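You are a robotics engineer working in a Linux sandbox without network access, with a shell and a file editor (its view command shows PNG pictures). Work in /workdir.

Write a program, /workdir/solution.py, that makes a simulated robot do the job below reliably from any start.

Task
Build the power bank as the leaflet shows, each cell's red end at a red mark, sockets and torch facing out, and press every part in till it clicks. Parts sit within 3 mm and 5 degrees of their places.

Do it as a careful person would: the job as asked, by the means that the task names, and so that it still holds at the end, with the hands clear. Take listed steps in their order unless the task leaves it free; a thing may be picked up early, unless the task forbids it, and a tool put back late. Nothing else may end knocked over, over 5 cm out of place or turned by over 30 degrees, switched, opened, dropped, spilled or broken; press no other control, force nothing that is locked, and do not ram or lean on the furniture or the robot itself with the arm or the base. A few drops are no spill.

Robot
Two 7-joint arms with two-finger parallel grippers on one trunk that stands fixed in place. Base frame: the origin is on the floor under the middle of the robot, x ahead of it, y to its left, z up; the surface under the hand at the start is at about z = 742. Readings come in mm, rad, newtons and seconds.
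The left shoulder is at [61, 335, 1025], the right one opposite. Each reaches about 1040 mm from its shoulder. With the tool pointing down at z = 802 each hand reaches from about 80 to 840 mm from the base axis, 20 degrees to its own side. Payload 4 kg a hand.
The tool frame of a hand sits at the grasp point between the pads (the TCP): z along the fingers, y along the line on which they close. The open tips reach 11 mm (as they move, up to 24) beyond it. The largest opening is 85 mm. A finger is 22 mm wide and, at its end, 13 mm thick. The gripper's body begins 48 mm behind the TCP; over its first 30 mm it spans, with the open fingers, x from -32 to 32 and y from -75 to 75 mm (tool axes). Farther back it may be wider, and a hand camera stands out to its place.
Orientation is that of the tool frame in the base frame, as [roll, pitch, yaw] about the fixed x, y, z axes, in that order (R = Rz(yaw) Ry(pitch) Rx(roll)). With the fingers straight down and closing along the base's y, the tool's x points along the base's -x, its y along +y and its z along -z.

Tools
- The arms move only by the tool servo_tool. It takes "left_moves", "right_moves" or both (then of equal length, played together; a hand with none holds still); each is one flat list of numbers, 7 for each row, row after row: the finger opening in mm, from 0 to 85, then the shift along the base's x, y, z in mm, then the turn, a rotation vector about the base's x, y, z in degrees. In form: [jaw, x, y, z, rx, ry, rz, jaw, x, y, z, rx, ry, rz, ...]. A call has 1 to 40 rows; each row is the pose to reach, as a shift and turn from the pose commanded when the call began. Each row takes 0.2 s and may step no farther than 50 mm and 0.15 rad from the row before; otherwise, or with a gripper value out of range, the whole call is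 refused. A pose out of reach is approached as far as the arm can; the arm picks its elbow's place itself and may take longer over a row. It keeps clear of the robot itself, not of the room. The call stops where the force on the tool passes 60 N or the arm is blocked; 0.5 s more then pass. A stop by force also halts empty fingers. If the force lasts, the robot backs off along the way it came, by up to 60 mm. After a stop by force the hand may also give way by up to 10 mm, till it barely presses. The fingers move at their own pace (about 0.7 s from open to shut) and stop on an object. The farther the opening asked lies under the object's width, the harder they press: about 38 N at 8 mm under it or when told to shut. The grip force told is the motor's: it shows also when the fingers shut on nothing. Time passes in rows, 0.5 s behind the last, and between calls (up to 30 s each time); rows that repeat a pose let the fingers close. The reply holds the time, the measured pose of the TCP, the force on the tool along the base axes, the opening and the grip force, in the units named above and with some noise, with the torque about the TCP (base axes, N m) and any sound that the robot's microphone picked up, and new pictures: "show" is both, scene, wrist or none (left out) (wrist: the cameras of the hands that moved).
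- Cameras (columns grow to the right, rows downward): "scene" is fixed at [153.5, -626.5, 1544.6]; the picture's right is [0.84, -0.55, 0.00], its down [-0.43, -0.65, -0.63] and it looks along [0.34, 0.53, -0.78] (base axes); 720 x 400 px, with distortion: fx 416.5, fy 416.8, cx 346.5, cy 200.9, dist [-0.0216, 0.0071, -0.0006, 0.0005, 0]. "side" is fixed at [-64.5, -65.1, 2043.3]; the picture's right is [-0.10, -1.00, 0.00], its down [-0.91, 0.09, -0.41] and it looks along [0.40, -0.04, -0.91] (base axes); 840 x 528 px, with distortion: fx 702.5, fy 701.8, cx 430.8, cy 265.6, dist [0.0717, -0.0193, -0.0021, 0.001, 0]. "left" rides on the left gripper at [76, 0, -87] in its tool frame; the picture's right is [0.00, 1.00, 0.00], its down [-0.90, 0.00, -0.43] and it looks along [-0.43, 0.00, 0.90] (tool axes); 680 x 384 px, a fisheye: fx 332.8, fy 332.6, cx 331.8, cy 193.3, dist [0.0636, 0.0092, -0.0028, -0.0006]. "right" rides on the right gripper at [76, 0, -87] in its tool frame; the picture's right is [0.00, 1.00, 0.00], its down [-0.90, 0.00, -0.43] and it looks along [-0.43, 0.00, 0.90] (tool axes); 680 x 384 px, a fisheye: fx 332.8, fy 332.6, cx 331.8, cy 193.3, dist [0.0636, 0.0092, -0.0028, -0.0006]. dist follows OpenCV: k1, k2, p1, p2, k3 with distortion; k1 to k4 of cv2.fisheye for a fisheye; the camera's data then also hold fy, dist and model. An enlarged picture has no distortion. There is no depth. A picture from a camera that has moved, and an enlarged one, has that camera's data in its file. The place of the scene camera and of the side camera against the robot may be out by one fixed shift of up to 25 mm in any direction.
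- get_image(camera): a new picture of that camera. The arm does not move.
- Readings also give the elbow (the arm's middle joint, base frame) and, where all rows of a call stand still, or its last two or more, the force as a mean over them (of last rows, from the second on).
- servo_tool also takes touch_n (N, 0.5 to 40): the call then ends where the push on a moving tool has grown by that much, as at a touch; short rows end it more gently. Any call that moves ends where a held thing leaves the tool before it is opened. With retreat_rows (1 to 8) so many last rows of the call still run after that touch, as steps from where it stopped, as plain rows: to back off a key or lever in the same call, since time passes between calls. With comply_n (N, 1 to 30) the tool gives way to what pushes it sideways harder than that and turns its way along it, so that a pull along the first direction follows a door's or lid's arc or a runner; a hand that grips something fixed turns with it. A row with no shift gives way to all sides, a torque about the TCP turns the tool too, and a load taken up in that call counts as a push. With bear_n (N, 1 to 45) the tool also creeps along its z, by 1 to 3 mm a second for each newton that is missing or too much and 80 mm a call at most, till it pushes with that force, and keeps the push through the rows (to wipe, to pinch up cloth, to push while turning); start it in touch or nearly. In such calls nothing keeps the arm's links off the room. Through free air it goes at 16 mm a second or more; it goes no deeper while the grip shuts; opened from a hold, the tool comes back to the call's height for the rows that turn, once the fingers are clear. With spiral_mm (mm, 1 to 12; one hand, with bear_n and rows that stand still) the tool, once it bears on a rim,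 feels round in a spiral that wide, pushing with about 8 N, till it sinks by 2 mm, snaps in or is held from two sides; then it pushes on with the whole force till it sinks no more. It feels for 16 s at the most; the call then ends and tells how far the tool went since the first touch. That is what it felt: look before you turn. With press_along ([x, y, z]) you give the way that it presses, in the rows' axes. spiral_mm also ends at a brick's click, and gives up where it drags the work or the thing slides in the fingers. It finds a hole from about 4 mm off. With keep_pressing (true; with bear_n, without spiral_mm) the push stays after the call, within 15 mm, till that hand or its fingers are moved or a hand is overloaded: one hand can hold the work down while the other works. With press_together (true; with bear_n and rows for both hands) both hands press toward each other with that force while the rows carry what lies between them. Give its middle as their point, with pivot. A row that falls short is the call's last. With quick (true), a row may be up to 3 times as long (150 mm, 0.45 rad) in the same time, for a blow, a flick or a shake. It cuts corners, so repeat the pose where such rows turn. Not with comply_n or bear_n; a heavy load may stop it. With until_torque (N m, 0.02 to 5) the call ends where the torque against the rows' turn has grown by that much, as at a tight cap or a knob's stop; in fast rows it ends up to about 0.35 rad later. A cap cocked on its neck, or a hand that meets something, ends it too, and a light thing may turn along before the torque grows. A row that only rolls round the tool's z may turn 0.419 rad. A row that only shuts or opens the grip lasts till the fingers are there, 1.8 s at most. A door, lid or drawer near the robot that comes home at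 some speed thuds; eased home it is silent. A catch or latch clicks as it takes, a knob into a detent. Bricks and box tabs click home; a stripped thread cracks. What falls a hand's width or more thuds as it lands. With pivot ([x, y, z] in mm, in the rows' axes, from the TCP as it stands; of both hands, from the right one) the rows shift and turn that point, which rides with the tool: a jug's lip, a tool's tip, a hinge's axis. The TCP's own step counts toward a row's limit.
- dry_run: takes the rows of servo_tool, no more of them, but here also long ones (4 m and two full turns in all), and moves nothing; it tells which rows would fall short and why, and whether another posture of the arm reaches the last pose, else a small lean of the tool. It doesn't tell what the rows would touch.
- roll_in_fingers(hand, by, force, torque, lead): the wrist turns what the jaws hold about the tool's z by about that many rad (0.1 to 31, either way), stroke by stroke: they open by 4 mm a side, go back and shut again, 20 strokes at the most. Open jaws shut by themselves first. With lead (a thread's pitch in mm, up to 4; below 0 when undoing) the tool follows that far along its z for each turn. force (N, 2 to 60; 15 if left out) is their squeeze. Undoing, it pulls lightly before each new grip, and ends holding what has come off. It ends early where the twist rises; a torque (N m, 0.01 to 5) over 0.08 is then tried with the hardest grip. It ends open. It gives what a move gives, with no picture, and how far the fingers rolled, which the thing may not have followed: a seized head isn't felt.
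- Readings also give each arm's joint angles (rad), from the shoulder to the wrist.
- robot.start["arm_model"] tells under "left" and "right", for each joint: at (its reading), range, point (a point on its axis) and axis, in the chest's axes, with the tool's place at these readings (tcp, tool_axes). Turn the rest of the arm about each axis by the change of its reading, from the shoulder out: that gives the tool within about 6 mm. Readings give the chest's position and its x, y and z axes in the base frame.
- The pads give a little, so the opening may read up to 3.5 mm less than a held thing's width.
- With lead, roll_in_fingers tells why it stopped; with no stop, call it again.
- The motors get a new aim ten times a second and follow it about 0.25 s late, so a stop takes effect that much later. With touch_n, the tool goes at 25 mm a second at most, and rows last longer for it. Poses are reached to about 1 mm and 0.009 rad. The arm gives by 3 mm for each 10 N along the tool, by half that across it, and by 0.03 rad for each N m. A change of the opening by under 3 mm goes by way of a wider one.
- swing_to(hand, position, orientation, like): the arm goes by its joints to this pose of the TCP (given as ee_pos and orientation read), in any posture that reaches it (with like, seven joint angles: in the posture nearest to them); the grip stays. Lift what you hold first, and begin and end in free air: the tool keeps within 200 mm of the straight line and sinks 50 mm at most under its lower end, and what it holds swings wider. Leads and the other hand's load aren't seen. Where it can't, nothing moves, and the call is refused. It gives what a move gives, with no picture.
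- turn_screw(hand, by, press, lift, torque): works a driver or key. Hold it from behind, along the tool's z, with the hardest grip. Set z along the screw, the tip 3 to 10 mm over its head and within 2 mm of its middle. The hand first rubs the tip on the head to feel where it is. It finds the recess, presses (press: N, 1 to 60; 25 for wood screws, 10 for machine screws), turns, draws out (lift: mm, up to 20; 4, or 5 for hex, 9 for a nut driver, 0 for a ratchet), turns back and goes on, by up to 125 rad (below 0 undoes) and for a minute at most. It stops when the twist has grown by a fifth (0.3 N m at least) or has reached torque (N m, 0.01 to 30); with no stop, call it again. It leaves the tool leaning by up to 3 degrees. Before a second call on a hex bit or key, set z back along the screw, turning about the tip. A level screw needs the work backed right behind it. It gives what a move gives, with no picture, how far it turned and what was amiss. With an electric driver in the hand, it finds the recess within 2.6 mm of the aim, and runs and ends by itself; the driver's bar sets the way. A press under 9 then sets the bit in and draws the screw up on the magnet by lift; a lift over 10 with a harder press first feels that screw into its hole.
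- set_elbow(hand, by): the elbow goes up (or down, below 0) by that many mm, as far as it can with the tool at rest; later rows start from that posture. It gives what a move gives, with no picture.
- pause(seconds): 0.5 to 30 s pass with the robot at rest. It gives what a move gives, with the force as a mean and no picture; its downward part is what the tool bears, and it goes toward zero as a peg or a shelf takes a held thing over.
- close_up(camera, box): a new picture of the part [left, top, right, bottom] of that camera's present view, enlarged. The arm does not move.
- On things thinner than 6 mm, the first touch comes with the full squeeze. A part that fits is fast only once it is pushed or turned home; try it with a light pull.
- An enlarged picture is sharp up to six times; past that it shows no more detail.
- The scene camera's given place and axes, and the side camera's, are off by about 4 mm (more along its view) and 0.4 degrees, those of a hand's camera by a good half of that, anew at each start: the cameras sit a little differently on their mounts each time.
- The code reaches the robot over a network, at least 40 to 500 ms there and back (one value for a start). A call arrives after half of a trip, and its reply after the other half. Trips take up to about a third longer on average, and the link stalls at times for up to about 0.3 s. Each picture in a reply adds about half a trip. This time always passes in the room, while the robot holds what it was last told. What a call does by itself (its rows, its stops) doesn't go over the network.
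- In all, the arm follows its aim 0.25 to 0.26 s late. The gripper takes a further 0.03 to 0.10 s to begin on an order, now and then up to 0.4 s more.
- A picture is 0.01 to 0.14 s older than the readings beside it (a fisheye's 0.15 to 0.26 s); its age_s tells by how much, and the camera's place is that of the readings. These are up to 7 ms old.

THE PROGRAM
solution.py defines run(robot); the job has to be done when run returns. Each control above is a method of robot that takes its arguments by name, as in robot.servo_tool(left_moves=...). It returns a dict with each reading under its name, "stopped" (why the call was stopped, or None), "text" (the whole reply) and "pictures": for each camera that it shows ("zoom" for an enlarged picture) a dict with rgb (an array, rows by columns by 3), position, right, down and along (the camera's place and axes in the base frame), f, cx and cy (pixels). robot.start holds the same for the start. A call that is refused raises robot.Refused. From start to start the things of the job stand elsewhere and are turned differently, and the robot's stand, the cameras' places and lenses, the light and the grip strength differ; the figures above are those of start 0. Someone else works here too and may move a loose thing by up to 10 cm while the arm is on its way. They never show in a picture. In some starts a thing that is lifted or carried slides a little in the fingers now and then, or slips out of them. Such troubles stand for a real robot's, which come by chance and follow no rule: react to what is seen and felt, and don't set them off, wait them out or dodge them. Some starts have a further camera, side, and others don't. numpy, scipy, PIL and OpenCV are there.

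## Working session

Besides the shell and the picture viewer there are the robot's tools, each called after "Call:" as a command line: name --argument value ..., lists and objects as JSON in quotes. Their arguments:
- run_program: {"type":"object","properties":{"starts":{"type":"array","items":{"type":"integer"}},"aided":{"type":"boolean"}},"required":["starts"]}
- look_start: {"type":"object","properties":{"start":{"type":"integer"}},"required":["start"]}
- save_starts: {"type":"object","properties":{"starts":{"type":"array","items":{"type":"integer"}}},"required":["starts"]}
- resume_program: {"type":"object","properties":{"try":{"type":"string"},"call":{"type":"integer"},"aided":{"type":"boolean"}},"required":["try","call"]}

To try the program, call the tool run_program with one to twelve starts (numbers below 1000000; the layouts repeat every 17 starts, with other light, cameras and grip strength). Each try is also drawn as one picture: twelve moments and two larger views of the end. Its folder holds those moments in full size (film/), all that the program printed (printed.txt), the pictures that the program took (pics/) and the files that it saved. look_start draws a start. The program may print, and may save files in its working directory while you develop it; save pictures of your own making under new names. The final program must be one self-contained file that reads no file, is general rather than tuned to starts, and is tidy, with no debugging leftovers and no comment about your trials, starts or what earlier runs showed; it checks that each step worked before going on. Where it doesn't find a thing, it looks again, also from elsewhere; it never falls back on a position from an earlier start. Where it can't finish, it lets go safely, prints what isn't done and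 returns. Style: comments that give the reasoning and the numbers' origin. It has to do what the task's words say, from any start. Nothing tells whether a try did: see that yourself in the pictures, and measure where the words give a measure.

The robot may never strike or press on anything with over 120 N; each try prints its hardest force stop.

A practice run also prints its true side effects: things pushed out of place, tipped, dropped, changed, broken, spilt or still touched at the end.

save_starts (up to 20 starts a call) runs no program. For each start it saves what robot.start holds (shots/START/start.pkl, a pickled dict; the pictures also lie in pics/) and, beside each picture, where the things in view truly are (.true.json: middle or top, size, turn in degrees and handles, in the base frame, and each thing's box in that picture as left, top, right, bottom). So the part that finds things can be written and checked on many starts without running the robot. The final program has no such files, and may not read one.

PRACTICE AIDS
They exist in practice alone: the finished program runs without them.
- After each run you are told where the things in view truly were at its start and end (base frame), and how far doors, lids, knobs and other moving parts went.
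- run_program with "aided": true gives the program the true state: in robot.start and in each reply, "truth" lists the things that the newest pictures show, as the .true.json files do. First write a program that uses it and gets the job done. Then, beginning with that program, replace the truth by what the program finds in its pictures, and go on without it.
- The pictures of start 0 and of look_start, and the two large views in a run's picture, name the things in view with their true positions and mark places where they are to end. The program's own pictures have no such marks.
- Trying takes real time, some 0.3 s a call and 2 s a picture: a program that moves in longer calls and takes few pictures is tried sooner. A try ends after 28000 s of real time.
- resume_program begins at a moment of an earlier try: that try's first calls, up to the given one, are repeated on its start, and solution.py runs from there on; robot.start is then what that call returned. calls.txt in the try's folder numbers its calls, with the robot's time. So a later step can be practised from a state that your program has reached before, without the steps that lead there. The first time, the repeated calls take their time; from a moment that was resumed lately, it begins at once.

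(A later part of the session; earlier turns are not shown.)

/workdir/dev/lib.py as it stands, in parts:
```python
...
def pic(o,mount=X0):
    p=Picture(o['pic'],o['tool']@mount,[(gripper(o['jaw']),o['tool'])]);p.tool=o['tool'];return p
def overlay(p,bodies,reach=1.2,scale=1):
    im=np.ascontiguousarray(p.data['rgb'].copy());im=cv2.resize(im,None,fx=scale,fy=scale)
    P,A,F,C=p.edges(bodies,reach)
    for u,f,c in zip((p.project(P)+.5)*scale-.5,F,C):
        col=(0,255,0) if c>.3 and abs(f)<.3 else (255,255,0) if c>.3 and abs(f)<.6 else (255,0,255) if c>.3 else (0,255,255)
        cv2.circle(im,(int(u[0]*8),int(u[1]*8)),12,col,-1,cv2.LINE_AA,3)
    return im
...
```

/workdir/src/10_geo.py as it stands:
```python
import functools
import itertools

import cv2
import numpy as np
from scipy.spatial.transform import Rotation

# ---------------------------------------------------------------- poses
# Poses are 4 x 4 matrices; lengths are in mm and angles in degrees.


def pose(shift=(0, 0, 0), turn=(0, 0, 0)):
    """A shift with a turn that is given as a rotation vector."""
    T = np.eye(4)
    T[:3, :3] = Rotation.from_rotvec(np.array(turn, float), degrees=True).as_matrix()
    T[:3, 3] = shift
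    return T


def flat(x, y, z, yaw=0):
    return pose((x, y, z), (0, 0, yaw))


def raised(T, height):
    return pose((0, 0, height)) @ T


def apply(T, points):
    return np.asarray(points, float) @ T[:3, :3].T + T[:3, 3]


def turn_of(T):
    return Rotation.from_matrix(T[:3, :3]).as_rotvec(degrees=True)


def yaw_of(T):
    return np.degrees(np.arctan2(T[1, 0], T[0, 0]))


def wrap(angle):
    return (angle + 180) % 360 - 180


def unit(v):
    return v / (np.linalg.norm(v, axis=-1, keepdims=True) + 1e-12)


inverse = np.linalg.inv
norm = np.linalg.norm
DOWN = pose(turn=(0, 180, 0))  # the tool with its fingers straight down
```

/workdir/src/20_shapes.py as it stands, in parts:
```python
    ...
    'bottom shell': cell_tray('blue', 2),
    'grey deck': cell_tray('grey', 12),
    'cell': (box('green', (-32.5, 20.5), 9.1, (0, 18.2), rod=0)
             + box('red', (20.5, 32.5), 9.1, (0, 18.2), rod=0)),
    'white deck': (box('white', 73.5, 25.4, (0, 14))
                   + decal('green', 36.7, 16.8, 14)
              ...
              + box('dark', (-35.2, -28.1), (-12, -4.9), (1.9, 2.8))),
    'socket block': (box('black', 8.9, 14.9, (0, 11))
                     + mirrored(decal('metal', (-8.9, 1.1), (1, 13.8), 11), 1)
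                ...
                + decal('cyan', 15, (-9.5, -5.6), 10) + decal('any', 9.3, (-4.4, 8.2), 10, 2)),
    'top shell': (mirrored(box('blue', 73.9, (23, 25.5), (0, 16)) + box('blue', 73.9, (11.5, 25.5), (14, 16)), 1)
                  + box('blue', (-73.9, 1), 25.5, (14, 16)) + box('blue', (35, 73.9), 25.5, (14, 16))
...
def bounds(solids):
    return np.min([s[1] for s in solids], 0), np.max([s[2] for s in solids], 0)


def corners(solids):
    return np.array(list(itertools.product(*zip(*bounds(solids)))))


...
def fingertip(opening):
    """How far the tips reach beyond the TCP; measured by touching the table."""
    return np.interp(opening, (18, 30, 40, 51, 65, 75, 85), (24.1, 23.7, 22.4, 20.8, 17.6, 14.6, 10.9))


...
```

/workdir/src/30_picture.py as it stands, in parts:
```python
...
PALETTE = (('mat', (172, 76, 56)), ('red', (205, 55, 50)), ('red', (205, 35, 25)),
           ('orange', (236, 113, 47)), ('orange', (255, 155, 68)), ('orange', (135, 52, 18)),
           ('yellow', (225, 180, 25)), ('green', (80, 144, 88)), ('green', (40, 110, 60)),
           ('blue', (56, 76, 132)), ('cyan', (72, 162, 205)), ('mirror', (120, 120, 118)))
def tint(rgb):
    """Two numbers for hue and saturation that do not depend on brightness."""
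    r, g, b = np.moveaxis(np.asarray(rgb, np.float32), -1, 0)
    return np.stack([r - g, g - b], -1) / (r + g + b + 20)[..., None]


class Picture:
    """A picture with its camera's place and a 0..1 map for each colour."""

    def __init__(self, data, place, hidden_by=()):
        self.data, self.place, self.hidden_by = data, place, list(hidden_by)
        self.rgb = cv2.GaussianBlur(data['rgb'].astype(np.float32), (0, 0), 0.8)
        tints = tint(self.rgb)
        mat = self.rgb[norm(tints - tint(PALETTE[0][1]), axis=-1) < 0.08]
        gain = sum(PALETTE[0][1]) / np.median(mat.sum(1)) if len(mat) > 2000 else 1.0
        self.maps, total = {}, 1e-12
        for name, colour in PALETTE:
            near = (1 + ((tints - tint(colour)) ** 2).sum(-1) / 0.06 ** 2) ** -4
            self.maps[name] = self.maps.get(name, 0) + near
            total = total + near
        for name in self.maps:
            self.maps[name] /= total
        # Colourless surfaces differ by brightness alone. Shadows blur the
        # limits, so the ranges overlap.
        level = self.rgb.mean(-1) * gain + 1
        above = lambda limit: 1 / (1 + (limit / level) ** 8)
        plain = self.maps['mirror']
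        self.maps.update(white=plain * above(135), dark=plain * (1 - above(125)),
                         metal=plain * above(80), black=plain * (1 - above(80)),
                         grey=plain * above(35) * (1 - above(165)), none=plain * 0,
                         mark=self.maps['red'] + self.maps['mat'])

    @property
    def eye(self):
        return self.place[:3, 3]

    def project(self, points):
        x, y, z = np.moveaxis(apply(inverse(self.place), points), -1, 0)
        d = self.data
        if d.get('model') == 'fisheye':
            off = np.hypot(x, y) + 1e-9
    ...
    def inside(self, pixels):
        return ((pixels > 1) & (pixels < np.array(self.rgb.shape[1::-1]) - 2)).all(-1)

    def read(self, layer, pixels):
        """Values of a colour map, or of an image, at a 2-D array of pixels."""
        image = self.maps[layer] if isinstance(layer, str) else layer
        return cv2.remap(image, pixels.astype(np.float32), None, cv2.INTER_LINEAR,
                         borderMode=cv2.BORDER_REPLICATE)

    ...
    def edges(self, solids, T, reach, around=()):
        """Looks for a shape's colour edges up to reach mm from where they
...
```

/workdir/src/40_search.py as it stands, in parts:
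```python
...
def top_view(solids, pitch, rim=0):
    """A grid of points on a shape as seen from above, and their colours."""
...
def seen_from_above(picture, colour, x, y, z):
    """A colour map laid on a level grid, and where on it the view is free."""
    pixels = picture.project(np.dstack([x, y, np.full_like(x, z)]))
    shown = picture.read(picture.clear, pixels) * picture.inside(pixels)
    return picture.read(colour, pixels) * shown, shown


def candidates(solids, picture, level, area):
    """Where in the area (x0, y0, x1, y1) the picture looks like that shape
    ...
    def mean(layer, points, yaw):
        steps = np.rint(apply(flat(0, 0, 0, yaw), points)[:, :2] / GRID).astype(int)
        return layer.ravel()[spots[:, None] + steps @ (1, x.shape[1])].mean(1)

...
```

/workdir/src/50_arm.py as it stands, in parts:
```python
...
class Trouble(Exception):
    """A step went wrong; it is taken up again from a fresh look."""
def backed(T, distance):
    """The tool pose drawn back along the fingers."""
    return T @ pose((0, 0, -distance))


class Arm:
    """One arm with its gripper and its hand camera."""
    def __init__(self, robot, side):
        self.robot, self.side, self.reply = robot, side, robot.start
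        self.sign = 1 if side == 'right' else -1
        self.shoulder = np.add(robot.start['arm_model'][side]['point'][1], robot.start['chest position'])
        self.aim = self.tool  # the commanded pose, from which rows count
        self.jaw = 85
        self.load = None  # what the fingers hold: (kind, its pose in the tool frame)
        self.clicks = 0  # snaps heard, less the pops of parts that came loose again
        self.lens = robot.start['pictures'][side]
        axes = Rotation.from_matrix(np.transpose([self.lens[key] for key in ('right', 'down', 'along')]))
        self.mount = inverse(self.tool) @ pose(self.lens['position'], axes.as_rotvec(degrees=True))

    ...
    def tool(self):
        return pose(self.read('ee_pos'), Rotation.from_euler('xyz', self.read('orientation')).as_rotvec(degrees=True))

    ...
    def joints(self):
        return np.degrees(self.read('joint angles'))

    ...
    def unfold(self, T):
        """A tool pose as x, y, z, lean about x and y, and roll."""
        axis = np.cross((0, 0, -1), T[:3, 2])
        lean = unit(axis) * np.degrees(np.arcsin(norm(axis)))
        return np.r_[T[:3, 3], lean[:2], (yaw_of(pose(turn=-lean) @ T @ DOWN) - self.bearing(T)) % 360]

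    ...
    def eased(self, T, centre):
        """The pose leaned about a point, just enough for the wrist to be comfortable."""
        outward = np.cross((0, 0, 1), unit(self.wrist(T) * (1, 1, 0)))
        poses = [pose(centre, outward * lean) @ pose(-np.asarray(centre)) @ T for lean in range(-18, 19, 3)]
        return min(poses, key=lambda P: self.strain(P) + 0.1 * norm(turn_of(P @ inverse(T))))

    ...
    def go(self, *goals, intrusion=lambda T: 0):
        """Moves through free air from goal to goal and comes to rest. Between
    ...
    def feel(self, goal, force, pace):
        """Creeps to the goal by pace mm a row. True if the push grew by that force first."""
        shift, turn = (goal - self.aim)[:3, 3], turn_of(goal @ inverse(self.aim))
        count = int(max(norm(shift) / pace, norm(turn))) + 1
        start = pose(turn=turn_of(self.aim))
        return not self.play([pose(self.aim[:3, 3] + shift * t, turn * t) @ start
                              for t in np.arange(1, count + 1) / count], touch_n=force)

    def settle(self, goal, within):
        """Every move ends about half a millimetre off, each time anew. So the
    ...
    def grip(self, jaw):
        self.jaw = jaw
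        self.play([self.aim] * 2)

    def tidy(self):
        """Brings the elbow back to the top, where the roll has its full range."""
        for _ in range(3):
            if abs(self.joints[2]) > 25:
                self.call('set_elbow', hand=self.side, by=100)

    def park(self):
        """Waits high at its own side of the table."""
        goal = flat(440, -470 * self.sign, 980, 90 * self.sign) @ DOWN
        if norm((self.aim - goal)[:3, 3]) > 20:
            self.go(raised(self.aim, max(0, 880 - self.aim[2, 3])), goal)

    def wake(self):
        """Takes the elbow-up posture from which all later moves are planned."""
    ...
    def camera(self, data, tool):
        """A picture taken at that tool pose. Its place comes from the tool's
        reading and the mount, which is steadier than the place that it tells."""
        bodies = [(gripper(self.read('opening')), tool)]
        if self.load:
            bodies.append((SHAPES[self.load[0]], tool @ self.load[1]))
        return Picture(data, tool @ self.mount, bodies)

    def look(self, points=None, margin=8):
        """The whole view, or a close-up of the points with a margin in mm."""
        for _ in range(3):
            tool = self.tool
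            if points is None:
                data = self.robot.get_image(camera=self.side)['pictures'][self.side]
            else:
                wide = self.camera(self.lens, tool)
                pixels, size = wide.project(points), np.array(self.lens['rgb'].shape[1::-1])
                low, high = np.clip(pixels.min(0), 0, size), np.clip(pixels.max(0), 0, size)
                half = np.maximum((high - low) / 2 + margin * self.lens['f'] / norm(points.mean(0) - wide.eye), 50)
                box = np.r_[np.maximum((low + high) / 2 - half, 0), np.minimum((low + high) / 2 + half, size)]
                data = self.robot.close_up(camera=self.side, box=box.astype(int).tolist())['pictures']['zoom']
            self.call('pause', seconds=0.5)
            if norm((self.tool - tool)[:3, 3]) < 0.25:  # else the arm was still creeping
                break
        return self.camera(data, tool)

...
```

```bash
cd /workdir && python3 - <<'E'
s=open('/workdir/src/30_picture.py').read()
a=s.index('class Picture');b=s.index('    @property')
s=s[:a]+'''class Picture:
    """A picture with its camera's place and the bodies that may hide things in it."""

    def __init__(self, data, place, hidden_by, gain):
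        self.data, self.place, self.hidden_by = data, place, hidden_by
        self.rgb = cv2.GaussianBlur(data['rgb'].astype(np.float32), (0, 0), 0.8)
        some = self.rgb[::4, ::4]
        mat = some[norm(tint(some) - tint(PALETTE[0][1]), axis=-1) < 0.08]
        self.gain = sum(PALETTE[0][1]) / np.median(mat.sum(1)) if len(mat) > 1000 else gain

    @functools.cached_property
    def maps(self):
        """A 0..1 map for each colour."""
        tints, maps = tint(self.rgb), collections.defaultdict(float)
        for name, colour in PALETTE:
            maps[name] += (1 + ((tints - tint(colour)) ** 2).sum(-1) / 0.06 ** 2) ** -4
        total = sum(maps.values()) + 1e-12
        maps = {name: near / total for name, near in maps.items()}
        # Colourless surfaces differ by brightness alone. Shadows blur the
        # limits, so the ranges overlap.
        level, plain = self.rgb.mean(-1) * float(self.gain) + 1, maps['mirror']
        above = {limit: 1 / (1 + (limit / level) ** 8) for limit in (35, 80, 125, 135, 165)}
        return dict(maps, white=plain * above[135], metal=plain * above[80], black=plain * (1 - above[80]),
                    dark=plain * (1 - above[125]), grey=plain * above[35] * (1 - above[165]),
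                    mark=maps['red'] + maps['mat'], none=plain * 0)

'''+s[b:]
open('/workdir/src/30_picture.py','w').write(s)
s=open('/workdir/src/50_arm.py').read()
s=s.replace('''        return Picture(data, tool @ self.mount, bodies)
''','''        picture = Picture(data, tool @ self.mount, bodies, self.gain)
        self.gain = picture.gain
        return picture
''')
s=s.replace("        self.lens = robot.start['pictures'][side]\n","        self.lens, self.gain = robot.start['pictures'][side], 1.0\n")
s=s.replace("        self.jaw = 85\n","        self.jaw, self.width = 85, 0  # the opening asked for; that of the load\n")
s=s.replace("wide = self.camera(self.lens, tool)","wide = Picture(self.lens, tool @ self.mount, [], 1)")
open('/workdir/src/50_arm.py','w').write(s)
s=open('/workdir/src/10_geo.py').read()
s=s.replace("import functools\n","import collections\nimport functools\n")
open('/workdir/src/10_geo.py','w').write(s)
s=open('/workdir/dev/lib.py').read()
s=s.replace("o['tool'])]);p.tool","o['tool'])],1);p.tool").replace("P,A,F,C=p.edges(bodies,reach)","P,A,F,C=p.edges(*bodies[0],reach,bodies[1:])")
open('/workdir/dev/lib.py','w').write(s)
E
cat > src/60_table.py <<'E'


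# ---------------------------------------------------------------- the table
# The leaflet's steps: each part with its seat in the bottom shell's frame.
BAYS = [(x, y) for x in (-35.5, 35.5) for y in (-11, 11)]
STEPS = ([('cell', (x, y, 2.7)) for x, y in BAYS] + [('grey deck', (0, 0, 12))]
         + [('cell', (x, y, 24.8)) for x, y in BAYS]
         + [('white deck', (0, 0, 34)), ('board', (0, 0, 48)), ('socket block', (-59, 0, 48)),
            ('torch', (60, 0, 48)), ('display', (18, 0, 53)), ('top shell', (0, 0, 48)),
            ('button', (-30, 0, 64))])
CROSS_WALL = 17  # height of the wall across the bottom shell's middle
MATCH = 0.55  # share of edges that must match; true parts give 0.7 to 1


class Thing:
    """A loose part."""

    def __init__(self, kind, T):
        self.kind, self.pose = kind, T
        self.failed = []  # the grasps that did not work on it

    @property
    def surface(self):
        return apply(self.pose, surface_of(self.kind))

    def covers(self, point, margin=0):
        return (abs(apply(inverse(self.pose), point)[:2]) < bounds(SHAPES[self.kind])[1][:2] + margin).all()


@functools.cache
def surface_of(kind):
    points, colours = top_view(SHAPES[kind], 1.5)
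    return points[colours != 'none']


def upright(kind, T, up=(0, 0, 1), ahead=(1, 0, 0)):
    """Of the poses in which a round part looks the same, the one with its z
    nearest to up (a cell) or its x nearest to ahead (the button)."""
    if kind == 'cell':
        y, z = np.dot(up, T[:3, 1:3])
        axis = (0, 0, bounds(SHAPES[kind])[1][2] / 2)
        return T @ pose(axis, (np.degrees(np.arctan2(-y, z)), 0, 0)) @ inverse(pose(axis))
    if kind == 'button':
        x, y = np.dot(ahead, T[:3, :2])
        return T @ flat(0, 0, 0, np.degrees(np.arctan2(y, x)))
    return T


def freedom(kind, height):
    """How far a lying part may be from a guess. A cell may lie on the tray's ribs."""
    return (6, 6, max(height, 4), 0.01, 5, 10) if kind == 'cell' else (6, 6, height, 0.7, 0.7, 10)


class Table:
    """What is known of the table: its height, the mat, the loose parts and the
    power bank as far as it is built."""

    def __init__(self):
        self.level = 742.0  # the mat's top: as the task states it, till it is felt
        self.x, self.y = np.meshgrid(np.arange(150, 800, 4.0), np.arange(-600, 600, 4.0))
        self.mat = np.zeros(self.x.shape, bool)
        self.back = 800.0  # x of the mat's far edge
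        self.loose = []
        self.built = []  # (kind, seat) of the parts that are in
        self.stack, self.base = SHAPES['bottom shell'], None  # its shape and its pose

    def of_kind(self, kind):
        return [thing for thing in self.loose if thing.kind == kind]

    def missing(self, kind):
        return sum(k == kind for k, _ in STEPS[len(self.built):]) - len(self.of_kind(kind))

    @property
    def height(self):
        return bounds(self.stack)[1][2]

    def with_part(self, kind, seat):
        """The stack's shape with that part in. A deck hides all but the outer walls."""
        part = [(colour, low + seat, high + seat, rod) for colour, low, high, rod in SHAPES[kind]]
        covers = bounds(part)[1][1] > 25
        return part + [(colour, low, high, rod) for colour, low, high, rod in self.stack
                       if not covers or max(high[1], -low[1]) > 25 or high[2] > seat[2] + 12]

    def obstacles(self, but):
        """Points on the tops of all things but one."""
        points, colours = top_view(self.stack, 3)
        return np.vstack([apply(self.base, points[colours != 'none'])]
                         + [thing.surface for thing in self.loose if thing is not but])

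    def intrusion(self, T):
        """By how many mm the hand may reach into the leaflet, which stands
        just behind the mat and leans back by 30 degrees."""
        hand = apply(T, [(x, side * y, z) for side in (-1, 1) for x, y, z in
                         ((102, 25, -80), (32, 75, -48), (-32, 75, -48), (12, 40, 20), (-12, 40, 20))])
        return max(0, (hand[:, 0] - self.back - 0.55 * (hand[:, 2] - self.level)).max())

    def note_mat(self, picture):
        mat = (seen_from_above(picture, 'mat', self.x, self.y, self.level)[0] > 0.5).astype(np.uint8)
        self.mat |= cv2.morphologyEx(mat, cv2.MORPH_OPEN, np.ones((9, 9))) > 0  # not the leaflet's red prints
        if self.mat.any():
            self.back = self.x[self.mat].max()

    def free_spot(self, radius, near):
        """A point on the mat with that much room around it."""
        taken = np.zeros(self.mat.shape, bool)
        cells = np.rint((self.obstacles(None)[:, :2] - (self.x[0, 0], self.y[0, 0])) / 4).astype(int)
        taken[tuple(np.clip(cells[:, ::-1], 0, np.array(taken.shape) - 1).T)] = True
        room = 4 * cv2.distanceTransform((self.mat & ~taken).astype(np.uint8), cv2.DIST_L2, 5)
        cost = np.hypot(self.x - near[0], self.y - near[1]) + 50 * np.maximum(0, radius - room)
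        return self.x.flat[cost.argmin()], self.y.flat[cost.argmin()], self.level

    def identify(self, arm, solids, guess, spread):
        """Tests a guess on a close-up, both ways round. Gives the pose, or None."""
        picture = arm.look(apply(guess, corners(solids)), margin=14)
        T, match = max((fit(solids, guess @ flat(0, 0, 0, turn), [picture], spread, (7, 4, 2, 1.2))
                        for turn in (0, 180)), key=lambda result: result[1])
        return T if match > MATCH else None

    def area(self, picture):
        """The part of the table that a picture shows well."""
        x, y, z = picture.eye
        half = z - self.level
        return max(x - half, 170), max(y - half, -560), min(x + half, self.back + 70), min(y + half, 560)

    def in_view(self, picture, solids, T):
        points, colours = top_view(solids, 4)
        pixels = picture.project(apply(T, points[colours != 'none']))
        return (picture.read(picture.clear, pixels[None]) * picture.inside(pixels)).mean() > 0.7

    def spot_stack(self, arm, height=1):
        """Looks for the power bank in what the hand camera sees now."""
        picture = arm.look()
        self.note_mat(picture)
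        for _, guess in candidates(self.stack, picture, self.level, self.area(picture))[:2]:
            if self.in_view(picture, self.stack, guess):
                T = self.identify(arm, self.stack, guess, (6, 6, height, 0.1, 0.1, 10))
                if T is not None:
                    self.base = flat(*T[:2, 3], self.level, yaw_of(T))
                    return True
        return False

    def explained(self, kind, point):
        """Whether what looks like a part at that point is a known thing, or some of it."""
        local = apply(inverse(self.base), point)
        return (abs(local[:2]) < (74, 26)).all() or any(thing.covers(point) for thing in self.loose)

    def scan(self, arm, kinds):
        """Adds the missing parts of those kinds that the hand camera sees now."""
        picture = arm.look()
        self.note_mat(picture)
        for kind in kinds:
            solids, misses = SHAPES[kind], 0
            for _, guess in candidates(solids, picture, self.level, self.area(picture)) if self.missing(kind) else ():
                if not self.missing(kind) or misses == 2:
                    break
                if self.explained(kind, guess[:3, 3]) or not self.in_view(picture, solids, guess):
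                    continue
                T = self.identify(arm, solids, guess, freedom(kind, 1.5))
                if T is None:
                    misses += 1
                elif not self.explained(kind, T[:3, 3]):
                    self.loose.append(Thing(kind, upright(kind, T)))
E
cat > src/70_job.py <<'E'


# ---------------------------------------------------------------- handling
# tips:   how high the fingertips come on the part's side. They pass a cell's
#         equator, reach the table beside the thin board, and stay above the
#         white deck's 3 mm brackets.
# turn:   0 if the fingers close along the part's y, 90 if along its x.
# shifts: how far from the middle it may be gripped.
# top:    (x, z) of the spot on which shut fingers press it home.
# forces: tried one after the other till it clicks, in N.
Handling = collections.namedtuple('Handling', 'tips turn shifts top forces')
HANDLING = {
    'cell': Handling(6, 0, (0, 8, 16), (0, 18.2), (9, 15, 22)),
    'grey deck': Handling(8, 0, (0, 15, 30), (0, 27), (9, 15, 22)),
    'white deck': Handling(4, 0, (0, 15, 30), (0, 14), (9, 15, 22)),
    'board': Handling(0, 0, (0, 8, 16), (-16, 11), (6, 10, 15)),
    'socket block': Handling(5, 90, (0, 4), (0, 11), (4, 7, 11)),
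    'torch': Handling(5, 90, (0, 3), (0, 12), (4, 7, 11)),
    'display': Handling(3, 0, (0, 4), (0, 10), (4, 7, 11)),
    'top shell': Handling(5, 0, (0, 15, 30), (-10, 16), (9, 15, 22)),
    'button': Handling(3, 0, (0,), (0, 8), (4, 7, 11)),
}
DECKS = ('grey deck', 'white deck', 'top shell')

# hold: the tool's pose in the part's frame. interim: the grasp only serves to
# get a part out of a tight spot; it is put down and gripped anew.
Grasp = collections.namedtuple('Grasp', 'cost arm thing hold width opening interim label')


def holding(kind, turn, shift, lean=0, roll=0):
    """The tool's pose in the part's frame, and the width between the pads.
    lean is about the closing line; roll is about a cell's own axis."""
    size = bounds(SHAPES[kind])[1]
    width = 2 * size[0 if turn % 180 and kind != 'button' else 1]
    tips = HANDLING[kind].tips + 8 * abs(np.sin(np.radians(lean)))  # a leaning pad dips a corner
    hold = flat(0, 0, tips, turn) @ DOWN @ pose((shift, 0, 0), (0, lean, 0))
    axis = (0, 0, size[2] / 2)
    return pose(axis, (roll, 0, 0)) @ inverse(pose(axis)) @ backed(hold, fingertip(width)), width


def overlap(tool, opening, points):
    """How deep the points reach into the room that the fingers need, with 2 mm to spare."""
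    x, y, z = apply(inverse(tool), points).T
    above = fingertip(opening - 8) + 2 - z
    depths = [np.minimum(np.minimum(wide + 2 - abs(x), opening / 2 + thick + 2 - abs(y)), above - start)
              for wide, thick, start in ((11, 13, 0), (15, 19, 14), (20, 27, 34))]
    return np.max(depths, initial=0)


class Job:
    def __init__(self, robot):
        self.robot = robot
        self.arms = [Arm(robot, 'right'), Arm(robot, 'left')]
        self.arm = self.arms[0]  # the one at work; the other waits
        self.table = Table()
        self.origin = None  # where the part in the hand lay
        self.unheard = 0  # parts that sit right although no click was heard

    @property
    def clicks_due(self):
        """How many clicks the parts that are in still owe."""
        return len(self.table.built) - self.unheard - sum(arm.clicks for arm in self.arms)

    def use(self, arm):
        if arm is not self.arm:
            self.arm.park()
            self.arm = arm
        return arm

    def travel(self, goal):
        """Goes to the goal with fingertips and load 20 mm above everything."""
        arm, table = self.arm, self.table
        floor = table.level + max(table.height, 28) + 20 + 32
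        start, end = (raised(T, max(0, floor - T[2, 3])) for T in (arm.aim, goal))
        goals = [start] * int(start[2, 3] > arm.aim[2, 3] + 3) + [end] * int(end[2, 3] > goal[2, 3] + 3) + [goal]
        arm.go(*goals, intrusion=table.intrusion)

    # ------------------------------------------------------------ looking

    def overviews(self, arm, x=450):
        """Moves the arm along its half of the table, from the middle outward.
        From 240 mm up the camera sees the table's whole depth."""
        self.use(arm)
        for y in (40, 170, 300, 430):
            self.travel(flat(x, -arm.sign * y, self.table.level + 240, 90 * arm.sign) @ DOWN)
            yield

    def find_stack(self, height=1):
        """Searches the table for the power bank."""
        arms = [self.arm] if self.arm.load else self.arms
        for x, arm in itertools.product((450, 400, 520), arms):
            for _ in self.overviews(arm, x):
                if self.table.spot_stack(arm, height):
                    return
        raise Trouble('the bottom shell is not to be seen')

    def find(self, kind):
        """Searches the table till a part of that kind is known."""
        side = self.arms if self.arm is self.arms[0] else self.arms[::-1]
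        for x, arm in itertools.product((450, 400, 520), side):
            for _ in self.overviews(arm, x):
                self.table.scan(arm, [kind])
                if self.table.of_kind(kind):
                    return
        raise Trouble(f'no {kind} is to be seen')

    def feel_level(self):
        """Measures the table's height by a light touch on the bottom shell's cross wall."""
        arm, table = self.arm, self.table
        touch = min((table.base @ flat(0, 0, CROSS_WALL + fingertip(0), turn) @ DOWN for turn in (90, 270)), key=arm.strain)
        arm.jaw = 0
        self.travel(raised(touch, 25))
        if not arm.feel(raised(touch, -15), force=2, pace=1.2):
            raise Trouble('the bottom shell was not felt')
        table.level += arm.tool[2, 3] - touch[2, 3]
        table.base[2, 3] = table.level
        arm.go(raised(arm.aim, 40))
        arm.jaw = 85

    def calibrate(self, arm):
        """A hand camera sits a few mm off its stated place. Close-ups of the
        bottom shell from all round and from two heights tell by how much."""
        table, views = self.table, []
        self.use(arm)
        centre = apply(table.base, (0, 0, 8))
        bearing = np.degrees(np.arctan2(*(centre - arm.shoulder)[1::-1]))
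        for height, roll in ((250, 90), (190, 60), (190, 140), (190, 220), (190, 300), (250, 270)):
            view = flat(*centre, bearing + roll) @ DOWN @ pose((0.22 * height - 76, 0, 87 - height))
            self.travel(arm.eased(view, centre))
            views.append((arm.tool, arm.look(apply(table.base, corners(table.stack)), margin=14)))
        mount = arm.mount
        table.base, match = arm.calibrate(table.stack, table.base, views)
        if match < MATCH:
            arm.mount = mount
            raise Trouble('the views of the bottom shell disagree')

    def prepare(self):
        """Calibrates both hands and takes stock of the table."""
        for arm in self.arms:
            arm.wake()
        kinds = sorted(HANDLING, key=lambda kind: -np.prod(bounds(SHAPES[kind])[1][:2]))
        for arm in self.arms:
            for attempt in range(4):
                try:
                    if attempt or arm is self.arms[0]:
                        self.find_stack(height=10)
                        self.feel_level()
                    self.calibrate(arm)
                    break
                except Trouble as trouble:
                    print('Again:', trouble)
            else:
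                raise Trouble(f'the {arm.side} camera could not be calibrated')
            arm.tidy()
            for _ in self.overviews(arm):
                self.table.scan(arm, kinds)

    # ------------------------------------------------------------ picking

    def plan(self, things, seat):
        """The grasp with the most room for the fingers that is comfortable
        for an arm both where the part lies and at its seat."""
        table, grasps = self.table, []
        for thing in things:
            kind, how = thing.kind, HANDLING[thing.kind]
            points = table.obstacles(but=thing)
            points = points[norm(points - thing.pose[:3, 3], axis=1) < 120]
            turns = range(0, 180, 30) if kind == 'button' else [0] if kind in DECKS else (0, 90)
            for turn in turns:
                interim = turn != how.turn and kind != 'button'
                options = []
                for shift, gap in itertools.product([0] if interim else {*how.shifts, *np.negative(how.shifts)}, (6, 3)):
                    hold, width = holding(kind, turn, shift)
                    opening = min(width + 2 * gap, 85)
                    cost = 3 * overlap(thing.pose @ hold, opening, points) + 0.1 * abs(shift) + 0.4 * (6 - gap)
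                    options.append((cost + 4 * thing.failed.count((turn, shift)), shift, opening))
                base, shift, opening = min(options)
                leans = [(lean, 0) for lean in (0, -5, 5, -10, 10, -16, 16)]
                if kind == 'cell' and not interim:
                    leans += [(lean, roll) for lean in (0, -10, 10) for roll in (-15, -8, 8, 15)]
                for flip, (lean, roll) in itertools.product((0, 180), leans):
                    hold, width = holding(kind, turn + flip, -shift if flip else shift, lean, roll)
                    pick = thing.pose @ hold
                    place = table.base @ pose(seat) @ holding(kind, turn + flip, -shift if flip else shift, lean)[0]
                    cost = base + 15 * interim + 0.3 * np.hypot(lean, roll) + 0.2 * table.intrusion(pick)
                    for arm in self.arms:
                        if cost < min((grasp.cost for grasp in grasps), default=np.inf):
                            strain = arm.strain(pick) + 0.2 * arm.strain(backed(pick, 70))
                            strain += 0 if interim or kind == 'button' else arm.strain(place)
                            strain += 8 * thing.failed.count((arm.side, flip)) + 2 * (arm is not self.arm)
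                            grasps.append(Grasp(cost + strain, arm, thing, hold, width, opening, interim,
                                                [(turn, shift), (arm.side, flip)]))
        return min(grasps, key=lambda grasp: grasp.cost)

    def look_at(self, thing, earlier=()):
        """Measures a part anew. Gives the close-up, or None if it is not there."""
        solids = SHAPES[thing.kind]
        picture = self.arm.look(apply(thing.pose, corners(solids)))
        T, match = fit(solids, thing.pose, [picture], freedom(thing.kind, 1))
        if match < MATCH:
            return None
        if earlier:
            T = fit(solids, T, [picture, *earlier], freedom(thing.kind, 1), (1.5, 1.2))[0]
        thing.pose = upright(thing.kind, T)
        return picture

    def pick(self, kind, seat):
        """Takes up a part of that kind. Gives the grasp."""
        table = self.table
        if not table.of_kind(kind):
            self.find(kind)
        grasp = self.plan(table.of_kind(kind), seat)
        arm, thing = self.use(grasp.arm), grasp.thing
        thing.failed += grasp.label
        arm.jaw = grasp.opening
        self.travel(backed(thing.pose @ grasp.hold, 90))
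        arm.tidy()
        planned = thing.pose
        first = self.look_at(thing)
        if first:
            arm.go(backed(thing.pose @ grasp.hold, 28))
        if not first or norm((thing.pose - planned)[:3, 3]) > 12 or not self.look_at(thing, [first]):
            table.loose.remove(thing)
            raise Trouble(f'the {kind} is not where it was')

        # The tips reach farther as the fingers close.
        goal = thing.pose @ grasp.hold
        arm.settle(backed(goal, 28), within=1.2)
        if kind == 'board':
            arm.feel(backed(goal, 5), force=3, pace=3)
            arm.feel(backed(goal, -4), force=2, pace=0.8)
        else:
            arm.feel(goal, force=4, pace=3)
        if apply(inverse(goal), arm.tool[:3, 3])[2] < -2:
            raise Trouble(f'the fingers met something beside the {kind}')
        arm.grip(0)
        if not -3 < arm.read('opening') - grasp.width < 1.5:
            arm.grip(grasp.opening)
            table.loose.remove(thing)
            raise Trouble(f'the fingers did not close on the {kind}')

        # The pads centre and square the part; the rest is as it lay.
        shift = apply(inverse(arm.tool), thing.pose[:3, 3]) - inverse(grasp.hold)[:3, 3]
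        load = upright(kind, pose(shift * (1, 0, 1)) @ inverse(grasp.hold), (0, 0, -1))
        arm.load, arm.width, self.origin = (kind, load), float(arm.read('opening')), thing
        table.loose.remove(thing)
        arm.go(backed(arm.aim, 12))
        return grasp

    def put_down(self, T):
        """Lays the load down at that pose and lets go."""
        arm = self.arm
        kind, load = arm.load
        goal = T @ inverse(load)
        self.travel(raised(goal, 20))
        arm.feel(raised(goal, -6), force=3, pace=2)
        self.table.loose.append(Thing(kind, upright(kind, arm.tool @ load)))
        self.let_go()

    def let_go(self):
        arm = self.arm
        arm.load = None
        arm.grip(min(arm.width + 7, 85))
        arm.go(backed(arm.aim, 25))

    # ------------------------------------------------------------ placing

    def check_load(self):
        """Measures how the part lies in the fingers now."""
        arm = self.arm
        kind, load = arm.load
        solids = SHAPES[kind]
        picture = arm.look(apply(arm.tool @ load, corners(solids)))
        # The pads leave it free to slide along them and to pivot between them.
        axes = abs(load[:3, :3].T)
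        spread = np.r_[axes @ (3, 0.5, 2), axes @ (0.3, 4, 1)]
        T, match = fit(solids, arm.tool @ load, [picture], spread)
        if match < MATCH:
            raise Trouble(f'the {kind} has moved in the fingers')
        arm.load = kind, upright(kind, inverse(arm.tool) @ T, (0, 0, -1), load[:3, 0])

    def look_at_stack(self):
        """Measures the power bank's pose anew. False if it is not there."""
        table = self.table
        picture = self.arm.look(apply(table.base, corners(table.stack)))
        T, match = fit(table.stack, table.base, [picture], (6, 6, 0.3, 0.05, 0.05, 5))
        if match > MATCH:
            table.base = flat(*T[:2, 3], table.level, yaw_of(T))
        return match > MATCH

    def seated(self, seat):
        """The tool pose that puts the load on its seat."""
        kind, load = self.arm.load
        turns = range(0, 360, 30) if kind == 'button' else [0]
        return min((self.table.base @ flat(*seat, turn) @ inverse(load) for turn in turns),
                   key=lambda T: self.arm.strain(T) + 0.002 * norm(turn_of(T @ inverse(self.arm.aim))))

    def carry(self, seat):
        """Brings the load to the power bank and measures both."""
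        arm, table = self.arm, self.table
        for _ in range(3):
            # Drawn back, the camera sees more of the stack; a deck must also go aside.
            asides = (-80, 80) if arm.load[0] in DECKS else (0,)
            views = [raised(self.seated(seat) @ pose((-20, aside, 0)), 45) for aside in asides]
            view = min(views, key=lambda T: arm.strain(T) + table.intrusion(T) + 0.01 * norm((T - arm.aim)[:3, 3]))
            self.travel(arm.eased(view, view[:3, 3]))
            if self.look_at_stack():
                return self.check_load()
            if not table.spot_stack(arm):
                self.find_stack()
        raise Trouble('the power bank is not to be seen')

    def press(self, goal, forces, due):
        """Pushes toward the goal, harder each time, till the click is heard."""
        for force in forces:
            if self.clicks_due <= due:
                break
            self.arm.feel(raised(goal, -4 - force / 2), force, pace=0.8)
        return self.clicks_due <= due

    def press_home(self, kind, seat, due):
        """Presses on a part with shut fingers. Gives how far above its seat it ends."""
        arm, how = self.arm, HANDLING[kind]
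        spot = self.table.base @ pose(np.add(seat, (how.top[0], 0, how.top[1] + fingertip(0))))
        goal = min((spot @ flat(0, 0, 0, how.turn + turn) @ DOWN for turn in (0, 180)),
                   key=lambda T: arm.strain(T) + 0.1 * norm(turn_of(T @ inverse(arm.aim))))
        goal = arm.eased(goal, apply(goal, (0, 0, fingertip(0))))
        arm.jaw = 0
        arm.go(raised(goal, 14 if kind == 'cell' else 8))
        arm.settle(raised(goal, 14 if kind == 'cell' else 8), within=1)
        self.press(goal, how.forces, due)
        left = arm.tool[2, 3] - goal[2, 3]
        arm.go(raised(arm.aim, 12))
        return left

    def place(self, seat):
        """Sets the load on its seat and presses it in."""
        arm, table = self.arm, self.table
        kind = arm.load[0]
        goal = self.seated(seat)
        over = 16 if kind == 'cell' else 9
        arm.go(raised(goal, 45), raised(goal, over))
        arm.settle(raised(goal, over), within=0.7)
        if kind in DECKS or kind == 'board':
            arm.feel(raised(goal, 5), force=3, pace=1.5)
            arm.settle(raised(goal, 5), within=0.5)
            if not self.press(goal, HANDLING[kind].forces, -1) and arm.tool[2, 3] > goal[2, 3] + 1.5:
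                arm.go(raised(arm.aim, 20))
                raise Trouble(f'the {kind} does not go in')
        elif kind == 'cell':
            arm.feel(goal, force=3, pace=1.5)
        else:
            arm.feel(raised(goal, 2), force=2, pace=1.2)
            arm.settle(raised(goal, 2), within=0.35)
        self.let_go()
        if self.clicks_due > -1:
            self.press_home(kind, seat, -1)

    def verify(self, kind, seat):
        """Looks whether the part sits on its seat."""
        arm, table = self.arm, self.table
        arm.jaw = 60
        view = raised(arm.aim @ pose((-20, 0, 0)), 60)
        arm.go(arm.eased(view, view[:3, 3]))
        stack = table.with_part(kind, seat)
        picture = arm.look(apply(table.base, corners(stack)))
        base, match = fit(stack, table.base, [picture], (3, 3, 0.3, 0.05, 0.05, 3))
        T, own = fit(SHAPES[kind], base @ pose(seat), [picture], (3, 3, 0.5, 0.3, 0.5, 5), around=[(table.stack, base)])
        off = inverse(base @ pose(seat)) @ upright(kind, T, ahead=base[:3, 0])
        if min(match, own) < MATCH - 0.1 or norm(off[:2, 3]) > 2 or abs(yaw_of(off)) > 3:
            raise Trouble(f'the {kind} is not on its seat')
        table.base, table.stack = flat(*base[:2, 3], table.level, yaw_of(base)), stack
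        table.built.append((kind, seat))
        if self.clicks_due:
            print(f'No click heard for the {kind}')
            self.unheard += self.clicks_due

    def recover(self, kind):
        """After trouble: empties the hand safely and looks around."""
        arm = self.arm
        if arm.load:
            self.put_down(self.origin.pose)
        arm.jaw = max(arm.jaw, float(arm.read('opening')) + 4) if arm.jaw else 30
        arm.go(raised(arm.aim, 30))
        arm.jaw = 85
        self.travel(arm.eased(raised(arm.aim, self.table.level + 200 - arm.aim[2, 3]), arm.aim[:3, 3]))
        arm.tidy()
        self.table.scan(arm, [kind])

    def install(self, kind, seat):
        for _ in range(8):
            try:
                grasp = self.pick(kind, seat)
                if grasp.interim:
                    spot = self.table.free_spot(bounds(SHAPES[kind])[1][0] + 25, grasp.thing.pose[:2, 3])
                    self.put_down(flat(*spot, yaw_of(grasp.thing.pose)))
                    continue
                self.carry(seat)
                self.place(seat)
                return self.verify(kind, seat)
            except Trouble as trouble:
                print('Again:', trouble)
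                self.recover(kind)
        raise Trouble(f'the {kind} could not be put in')


def run(robot):
    job = Job(robot)
    try:
        job.prepare()
        for kind, seat in STEPS:
            job.install(kind, seat)
        print('The power bank is built.')
    except Trouble as trouble:
        print(f'Not done, as {trouble}:', ', '.join(kind for kind, _ in STEPS[len(job.table.built):]))
    job.arm.park()
E
cat > dev/hooks.py <<'E'


# ======== development only
import pickle as _pk, time as _tm, traceback as _tb
np.set_printoptions(precision=2, suppress=True, linewidth=200)
_L = open('trace.txt', 'w'); _FITS = []; _S = dict(n=0, clock=0, pics=0, job=None)
def _log(*a):
    _L.write(f"[{_S['n']} {_S['clock']:.0f}] " + ' '.join(str(x) for x in a) + '\n'); _L.flush()
def _p(T): return f"{T[:3,3]} y{yaw_of(T):.1f} t{np.degrees(np.arccos(np.clip(abs(T[2,2]),0,1))):.1f}"
def _name(solids):
    return next((k for k, v in SHAPES.items() if v is solids), 'stack')
class _Rec:
    def __init__(s, robot):
        s._r = robot; s.start = robot.start; s.Refused = robot.Refused; s.log = []
    def __getattr__(s, n):
        f = getattr(s._r, n)
        def call(**k):
            r = f(**k); _S['n'] += 1; _S['clock'] = r.get('clock', _S['clock'])
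            for p in (r.get('pictures') or {}).values(): p['call'] = _S['n']
            if r.get('truth'): _S['truth'] = r['truth']
            s.log.append((n, k, {a: b for a, b in r.items() if a not in ('pictures', 'text')}))
            if r.get('heard'): _log('   HEARD', r['heard'])
            if r.get('stopped') and 'as much as was asked' not in r['stopped']: _log('   STOPPED', r['stopped'])
            return r
        return call
_fit = fit
def fit(solids, guess, pictures, spread, *a, **k):
    T, m = _fit(solids, guess, pictures, spread, *a, **k); d = inverse(guess) @ T
    _log('   fit', _name(solids), f'm{m:.2f}', _p(T), 'd', d[:3, 3], turn_of(d), 'pic', [p.data.get('call') for p in pictures])
    _FITS.append(dict(name=_name(solids), solids=solids, guess=guess, T=T, m=m, spread=spread, around=k.get('around', ()), pics=[({a: b for a, b in p.data.items() if a != 'rgb'}, p.place, p.hidden_by, p.gain) for p in pictures]))
    return T, m
def _wrap(cls, name, before=None, after=None):
    f = getattr(cls, name, None)
    if f is None: return
    def g(self, *a, **k):
        if before: before(self, *a, **k)
        try: r = f(self, *a, **k)
        except Trouble as e:
            if not getattr(e, 'told', 0): _log('TROUBLE in', name, e); e.told = 1
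            raise
        if after: after(self, r, *a, **k)
        return r
    setattr(cls, name, g)
_wrap(Job, 'install', lambda s, kind, seat: _log('=====', kind, seat, 'due', s.clicks_due))
for _n in 'pick carry place verify recover put_down find find_stack press_home let_go mend'.split():
    _wrap(Job, _n, lambda s, *a, _n=_n, **k: _log(_n), (lambda s, r, *a, **k: _log('  left', r)) if _n == 'press_home' else None)
_wrap(Job, 'plan', after=lambda s, g, *a, **k: _log('  plan', f'{g.cost:.1f}', g.arm.side, g.label, 'interim' * g.interim, 'open', round(g.opening), _p(g.thing.pose), 'tool', g.arm.unfold(g.thing.pose @ g.hold)[3:]))
_wrap(Job, 'feel_level', after=lambda s, r: _log('level', s.table.level))
_wrap(Job, 'prepare', after=lambda s, r: _log('stock', s.table.back, [(t.kind, *t.pose[:3, 3].round().astype(int).tolist()) for t in s.table.loose]))
_wrap(Arm, 'calibrate', after=lambda s, r, *a: _log('mount', s.side, s.mount[:3, 3], _p(r[0]), f'{r[1]:.2f}'))
_wrap(Arm, 'feel', after=lambda s, r, goal, force, pace: _log('   feel', force, 'touch' if r else 'free', 'tool-goal', (s.tool - goal)[:3, 3], 'z', round(s.tool[2, 3], 2), 'F', s.read('force')))
_wrap(Arm, 'settle', lambda s, *a, **k: _S.update(n0=_S['n']), lambda s, r, goal, within: _log('   settle', within, 'n', _S['n'] - _S['n0'], (s.tool - goal)[:3, 3], turn_of(s.tool @ inverse(goal))))
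_wrap(Arm, 'grip', after=lambda s, r, jaw: _log('   grip', round(jaw), s.read('opening'), 'F', s.read('force')))
_wrap(Arm, 'go', after=lambda s, r, *a, **k: (norm((s.tool - s.aim)[:3, 3]) > 3 or abs(s.joints[6]) > 165) and _log('   go', s.side, (s.tool - s.aim)[:3, 3], s.joints.round()))
_wrap(Arm, 'tidy', lambda s: _S.update(q=s.joints), lambda s, r: abs(_S['q'][2]) > 25 and _log('   tidy', _S['q'].round(), s.joints.round()))
_run = run
def run(robot):
    robot = _Rec(robot); t0 = _tm.time(); c0 = _tm.process_time()
    try: _run(robot)
    except Exception:
        _log(_tb.format_exc()); print(_tb.format_exc()[-600:])
    finally:
        _log('real', round(_tm.time() - t0), 'cpu', round(_tm.process_time() - c0)); _pk.dump((robot.log, _FITS), open('log.pkl', 'wb'))
E
cat > dev/build.sh <<'E'
#!/bin/sh
cd /workdir; if [ "$1" = final ]; then cat src/*.py > solution.py; else cat src/*.py dev/hooks.py $1 > solution.py; fi; python3 -m py_compile solution.py && wc -l solution.py
E
chmod +x dev/build.sh; dev/build.sh
```

```text
1308 solution.py
```

Call:
run_program --starts '[0,105]' --aided true

```text
start 0: the program ran to its end; ended at 22 s after 6 calls; force stops 0; side effects: none; picture: runs/015_start0/film.png
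truly, at the start (base frame, mm): blue bottom shell middle [385.0, -175.0, 751.0], turned -150.0 degrees; green cell middle [398.0, 325.0, 749.0], turned -3.0 degrees; green cell middle [467.0, 191.0, 755.0], turned 77.0 degrees; green cell middle [522.0, 180.0, 758.0], turned 148.0 degrees; green cell middle [629.0, 131.0, 751.0], turned -113.0 degrees; grey cell deck middle [510.0, -110.0, 756.0], turned -90.0 degrees; green cell middle [365.0, 139.0, 757.0], turned -28.0 degrees; green cell middle [424.0, 111.0, 755.0], turned -103.0 degrees; green cell middle [473.0, 100.0, 755.0], turned -103.0 degrees; green cell middle [521.0, 89.0, 755.0], turned 77.0 degrees; white board deck middle [596.0, -121.0, 751.0], turned -89.0 degrees; green charger board middle [392.0, -451.0, 747.0], turned -134.0 degrees; black socket block middle [482.0, -447.0, 747.0], turned 51.0 degrees; yellow torch middle [503.0, -214.0, 748.0], turned -10.0 degrees; charge display middle [338.0, -269.0, 747.0], turned -103.0 degrees; blue top shell middle [494.0, -336.0, 752.0], turned 158.0 degrees
truly, at the end (base frame, mm): blue bottom shell middle [385.0, -175.0, 751.0], turned -150.0 degrees; green cell middle [398.0, 325.0, 749.0], turned -3.0 degrees; green cell middle [467.0, 191.0, 755.0], turned 77.0 degrees; green cell middle [522.0, 180.0, 758.0], turned 148.0 degrees; green cell middle [629.0, 131.0, 751.0], turned -113.0 degrees; grey cell deck middle [510.0, -110.0, 756.0], turned -90.0 degrees; green cell middle [365.0, 139.0, 757.0], turned -28.0 degrees; green cell middle [424.0, 111.0, 755.0], turned -103.0 degrees; green cell middle [473.0, 100.0, 755.0], turned -103.0 degrees; green cell middle [521.0, 89.0, 755.0], turned 77.0 degrees; white board deck middle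 [596.0, -121.0, 751.0], turned -89.0 degrees; green charger board middle [392.0, -451.0, 747.0], turned -134.0 degrees; black socket block middle [482.0, -447.0, 747.0], turned 51.0 degrees; yellow torch middle [503.0, -214.0, 748.0], turned -10.0 degrees; charge display middle [338.0, -269.0, 747.0], turned -103.0 degrees; blue top shell middle [494.0, -336.0, 752.0], turned 158.0 degrees
Not done, as the left arm did not reach its goal: cell, cell, cell, cell, grey deck, cell, cell, cell, cell, white deck, board, socket block, torch, display, top shell, button

start 105: the program ran to its end; ended at 422 s after 179 calls; force stops 0; side effects: none; picture: runs/015_start105/film.png
truly, at the start (base frame, mm): blue bottom shell middle [350.0, 22.0, 751.0], turned -98.0 degrees; green cell middle [330.0, 296.0, 755.0], turned -98.0 degrees; green cell middle [380.0, 290.0, 755.0], turned 82.0 degrees; green cell middle [444.0, 276.0, 758.0], turned 127.0 degrees; green cell middle [567.0, 181.0, 751.0], turned 32.0 degrees; grey cell deck middle [457.0, -2.0, 756.0], turned -111.0 degrees; green cell middle [319.0, 207.0, 755.0], turned -98.0 degrees; green cell middle [387.0, 180.0, 755.0], turned 57.0 degrees; green cell middle [444.0, 113.0, 751.0], turned -4.0 degrees; green cell middle [467.0, 187.0, 755.0], turned 82.0 degrees; white board deck middle [568.0, 28.0, 751.0], turned -91.0 degrees; green charger board middle [339.0, -304.0, 747.0], turned 9.0 degrees; black socket block middle [275.0, 89.0, 747.0], turned 126.0 degrees; yellow torch middle [409.0, -112.0, 748.0], turned 26.0 degrees; charge display middle [417.0, -248.0, 747.0], turned -151.0 degrees; blue top shell middle [641.0, -241.0, 751.0], turned 39.0 degrees
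truly, at the end (base frame, mm): blue bottom shell middle [314.0, -40.0, 751.0], turned -99.0 degrees; green cell middle [330.0, 296.0, 755.0], turned -98.0 degrees; green cell middle [380.0, 290.0, 755.0], turned 82.0 degrees; green cell middle [444.0, 276.0, 758.0], turned 127.0 degrees; green cell middle [567.0, 181.0, 751.0], turned 32.0 degrees; grey cell deck middle [457.0, -2.0, 756.0], turned -111.0 degrees; green cell middle [319.0, 207.0, 755.0], turned -98.0 degrees; green cell middle [387.0, 180.0, 755.0], turned 57.0 degrees; green cell middle [444.0, 113.0, 751.0], turned -4.0 degrees; green cell middle [467.0, 187.0, 755.0], turned 82.0 degrees; white board deck middle [568.0, 28.0, 751.0], turned -91.0 degrees; green charger board middle [339.0, -304.0, 747.0], turned 9.0 degrees; black socket block middle [275.0, 89.0, 747.0], turned 126.0 degrees; yellow torch middle [409.0, -112.0, 748.0], turned 26.0 degrees; charge display middle [417.0, -248.0, 747.0], turned -151.0 degrees; blue top shell middle [641.0, -241.0, 751.0], turned 39.0 degrees
Again: the views of the bottom shell disagree
Again: the views of the bottom shell disagree
Again: the views of the bottom shell disagree
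Again: the views of the bottom shell disagree
Not done, as the right camera could not be calibrated: cell, cell, cell, cell, grey deck, cell, cell, cell, cell, white deck, board, socket block, torch, display, top shell, button
```

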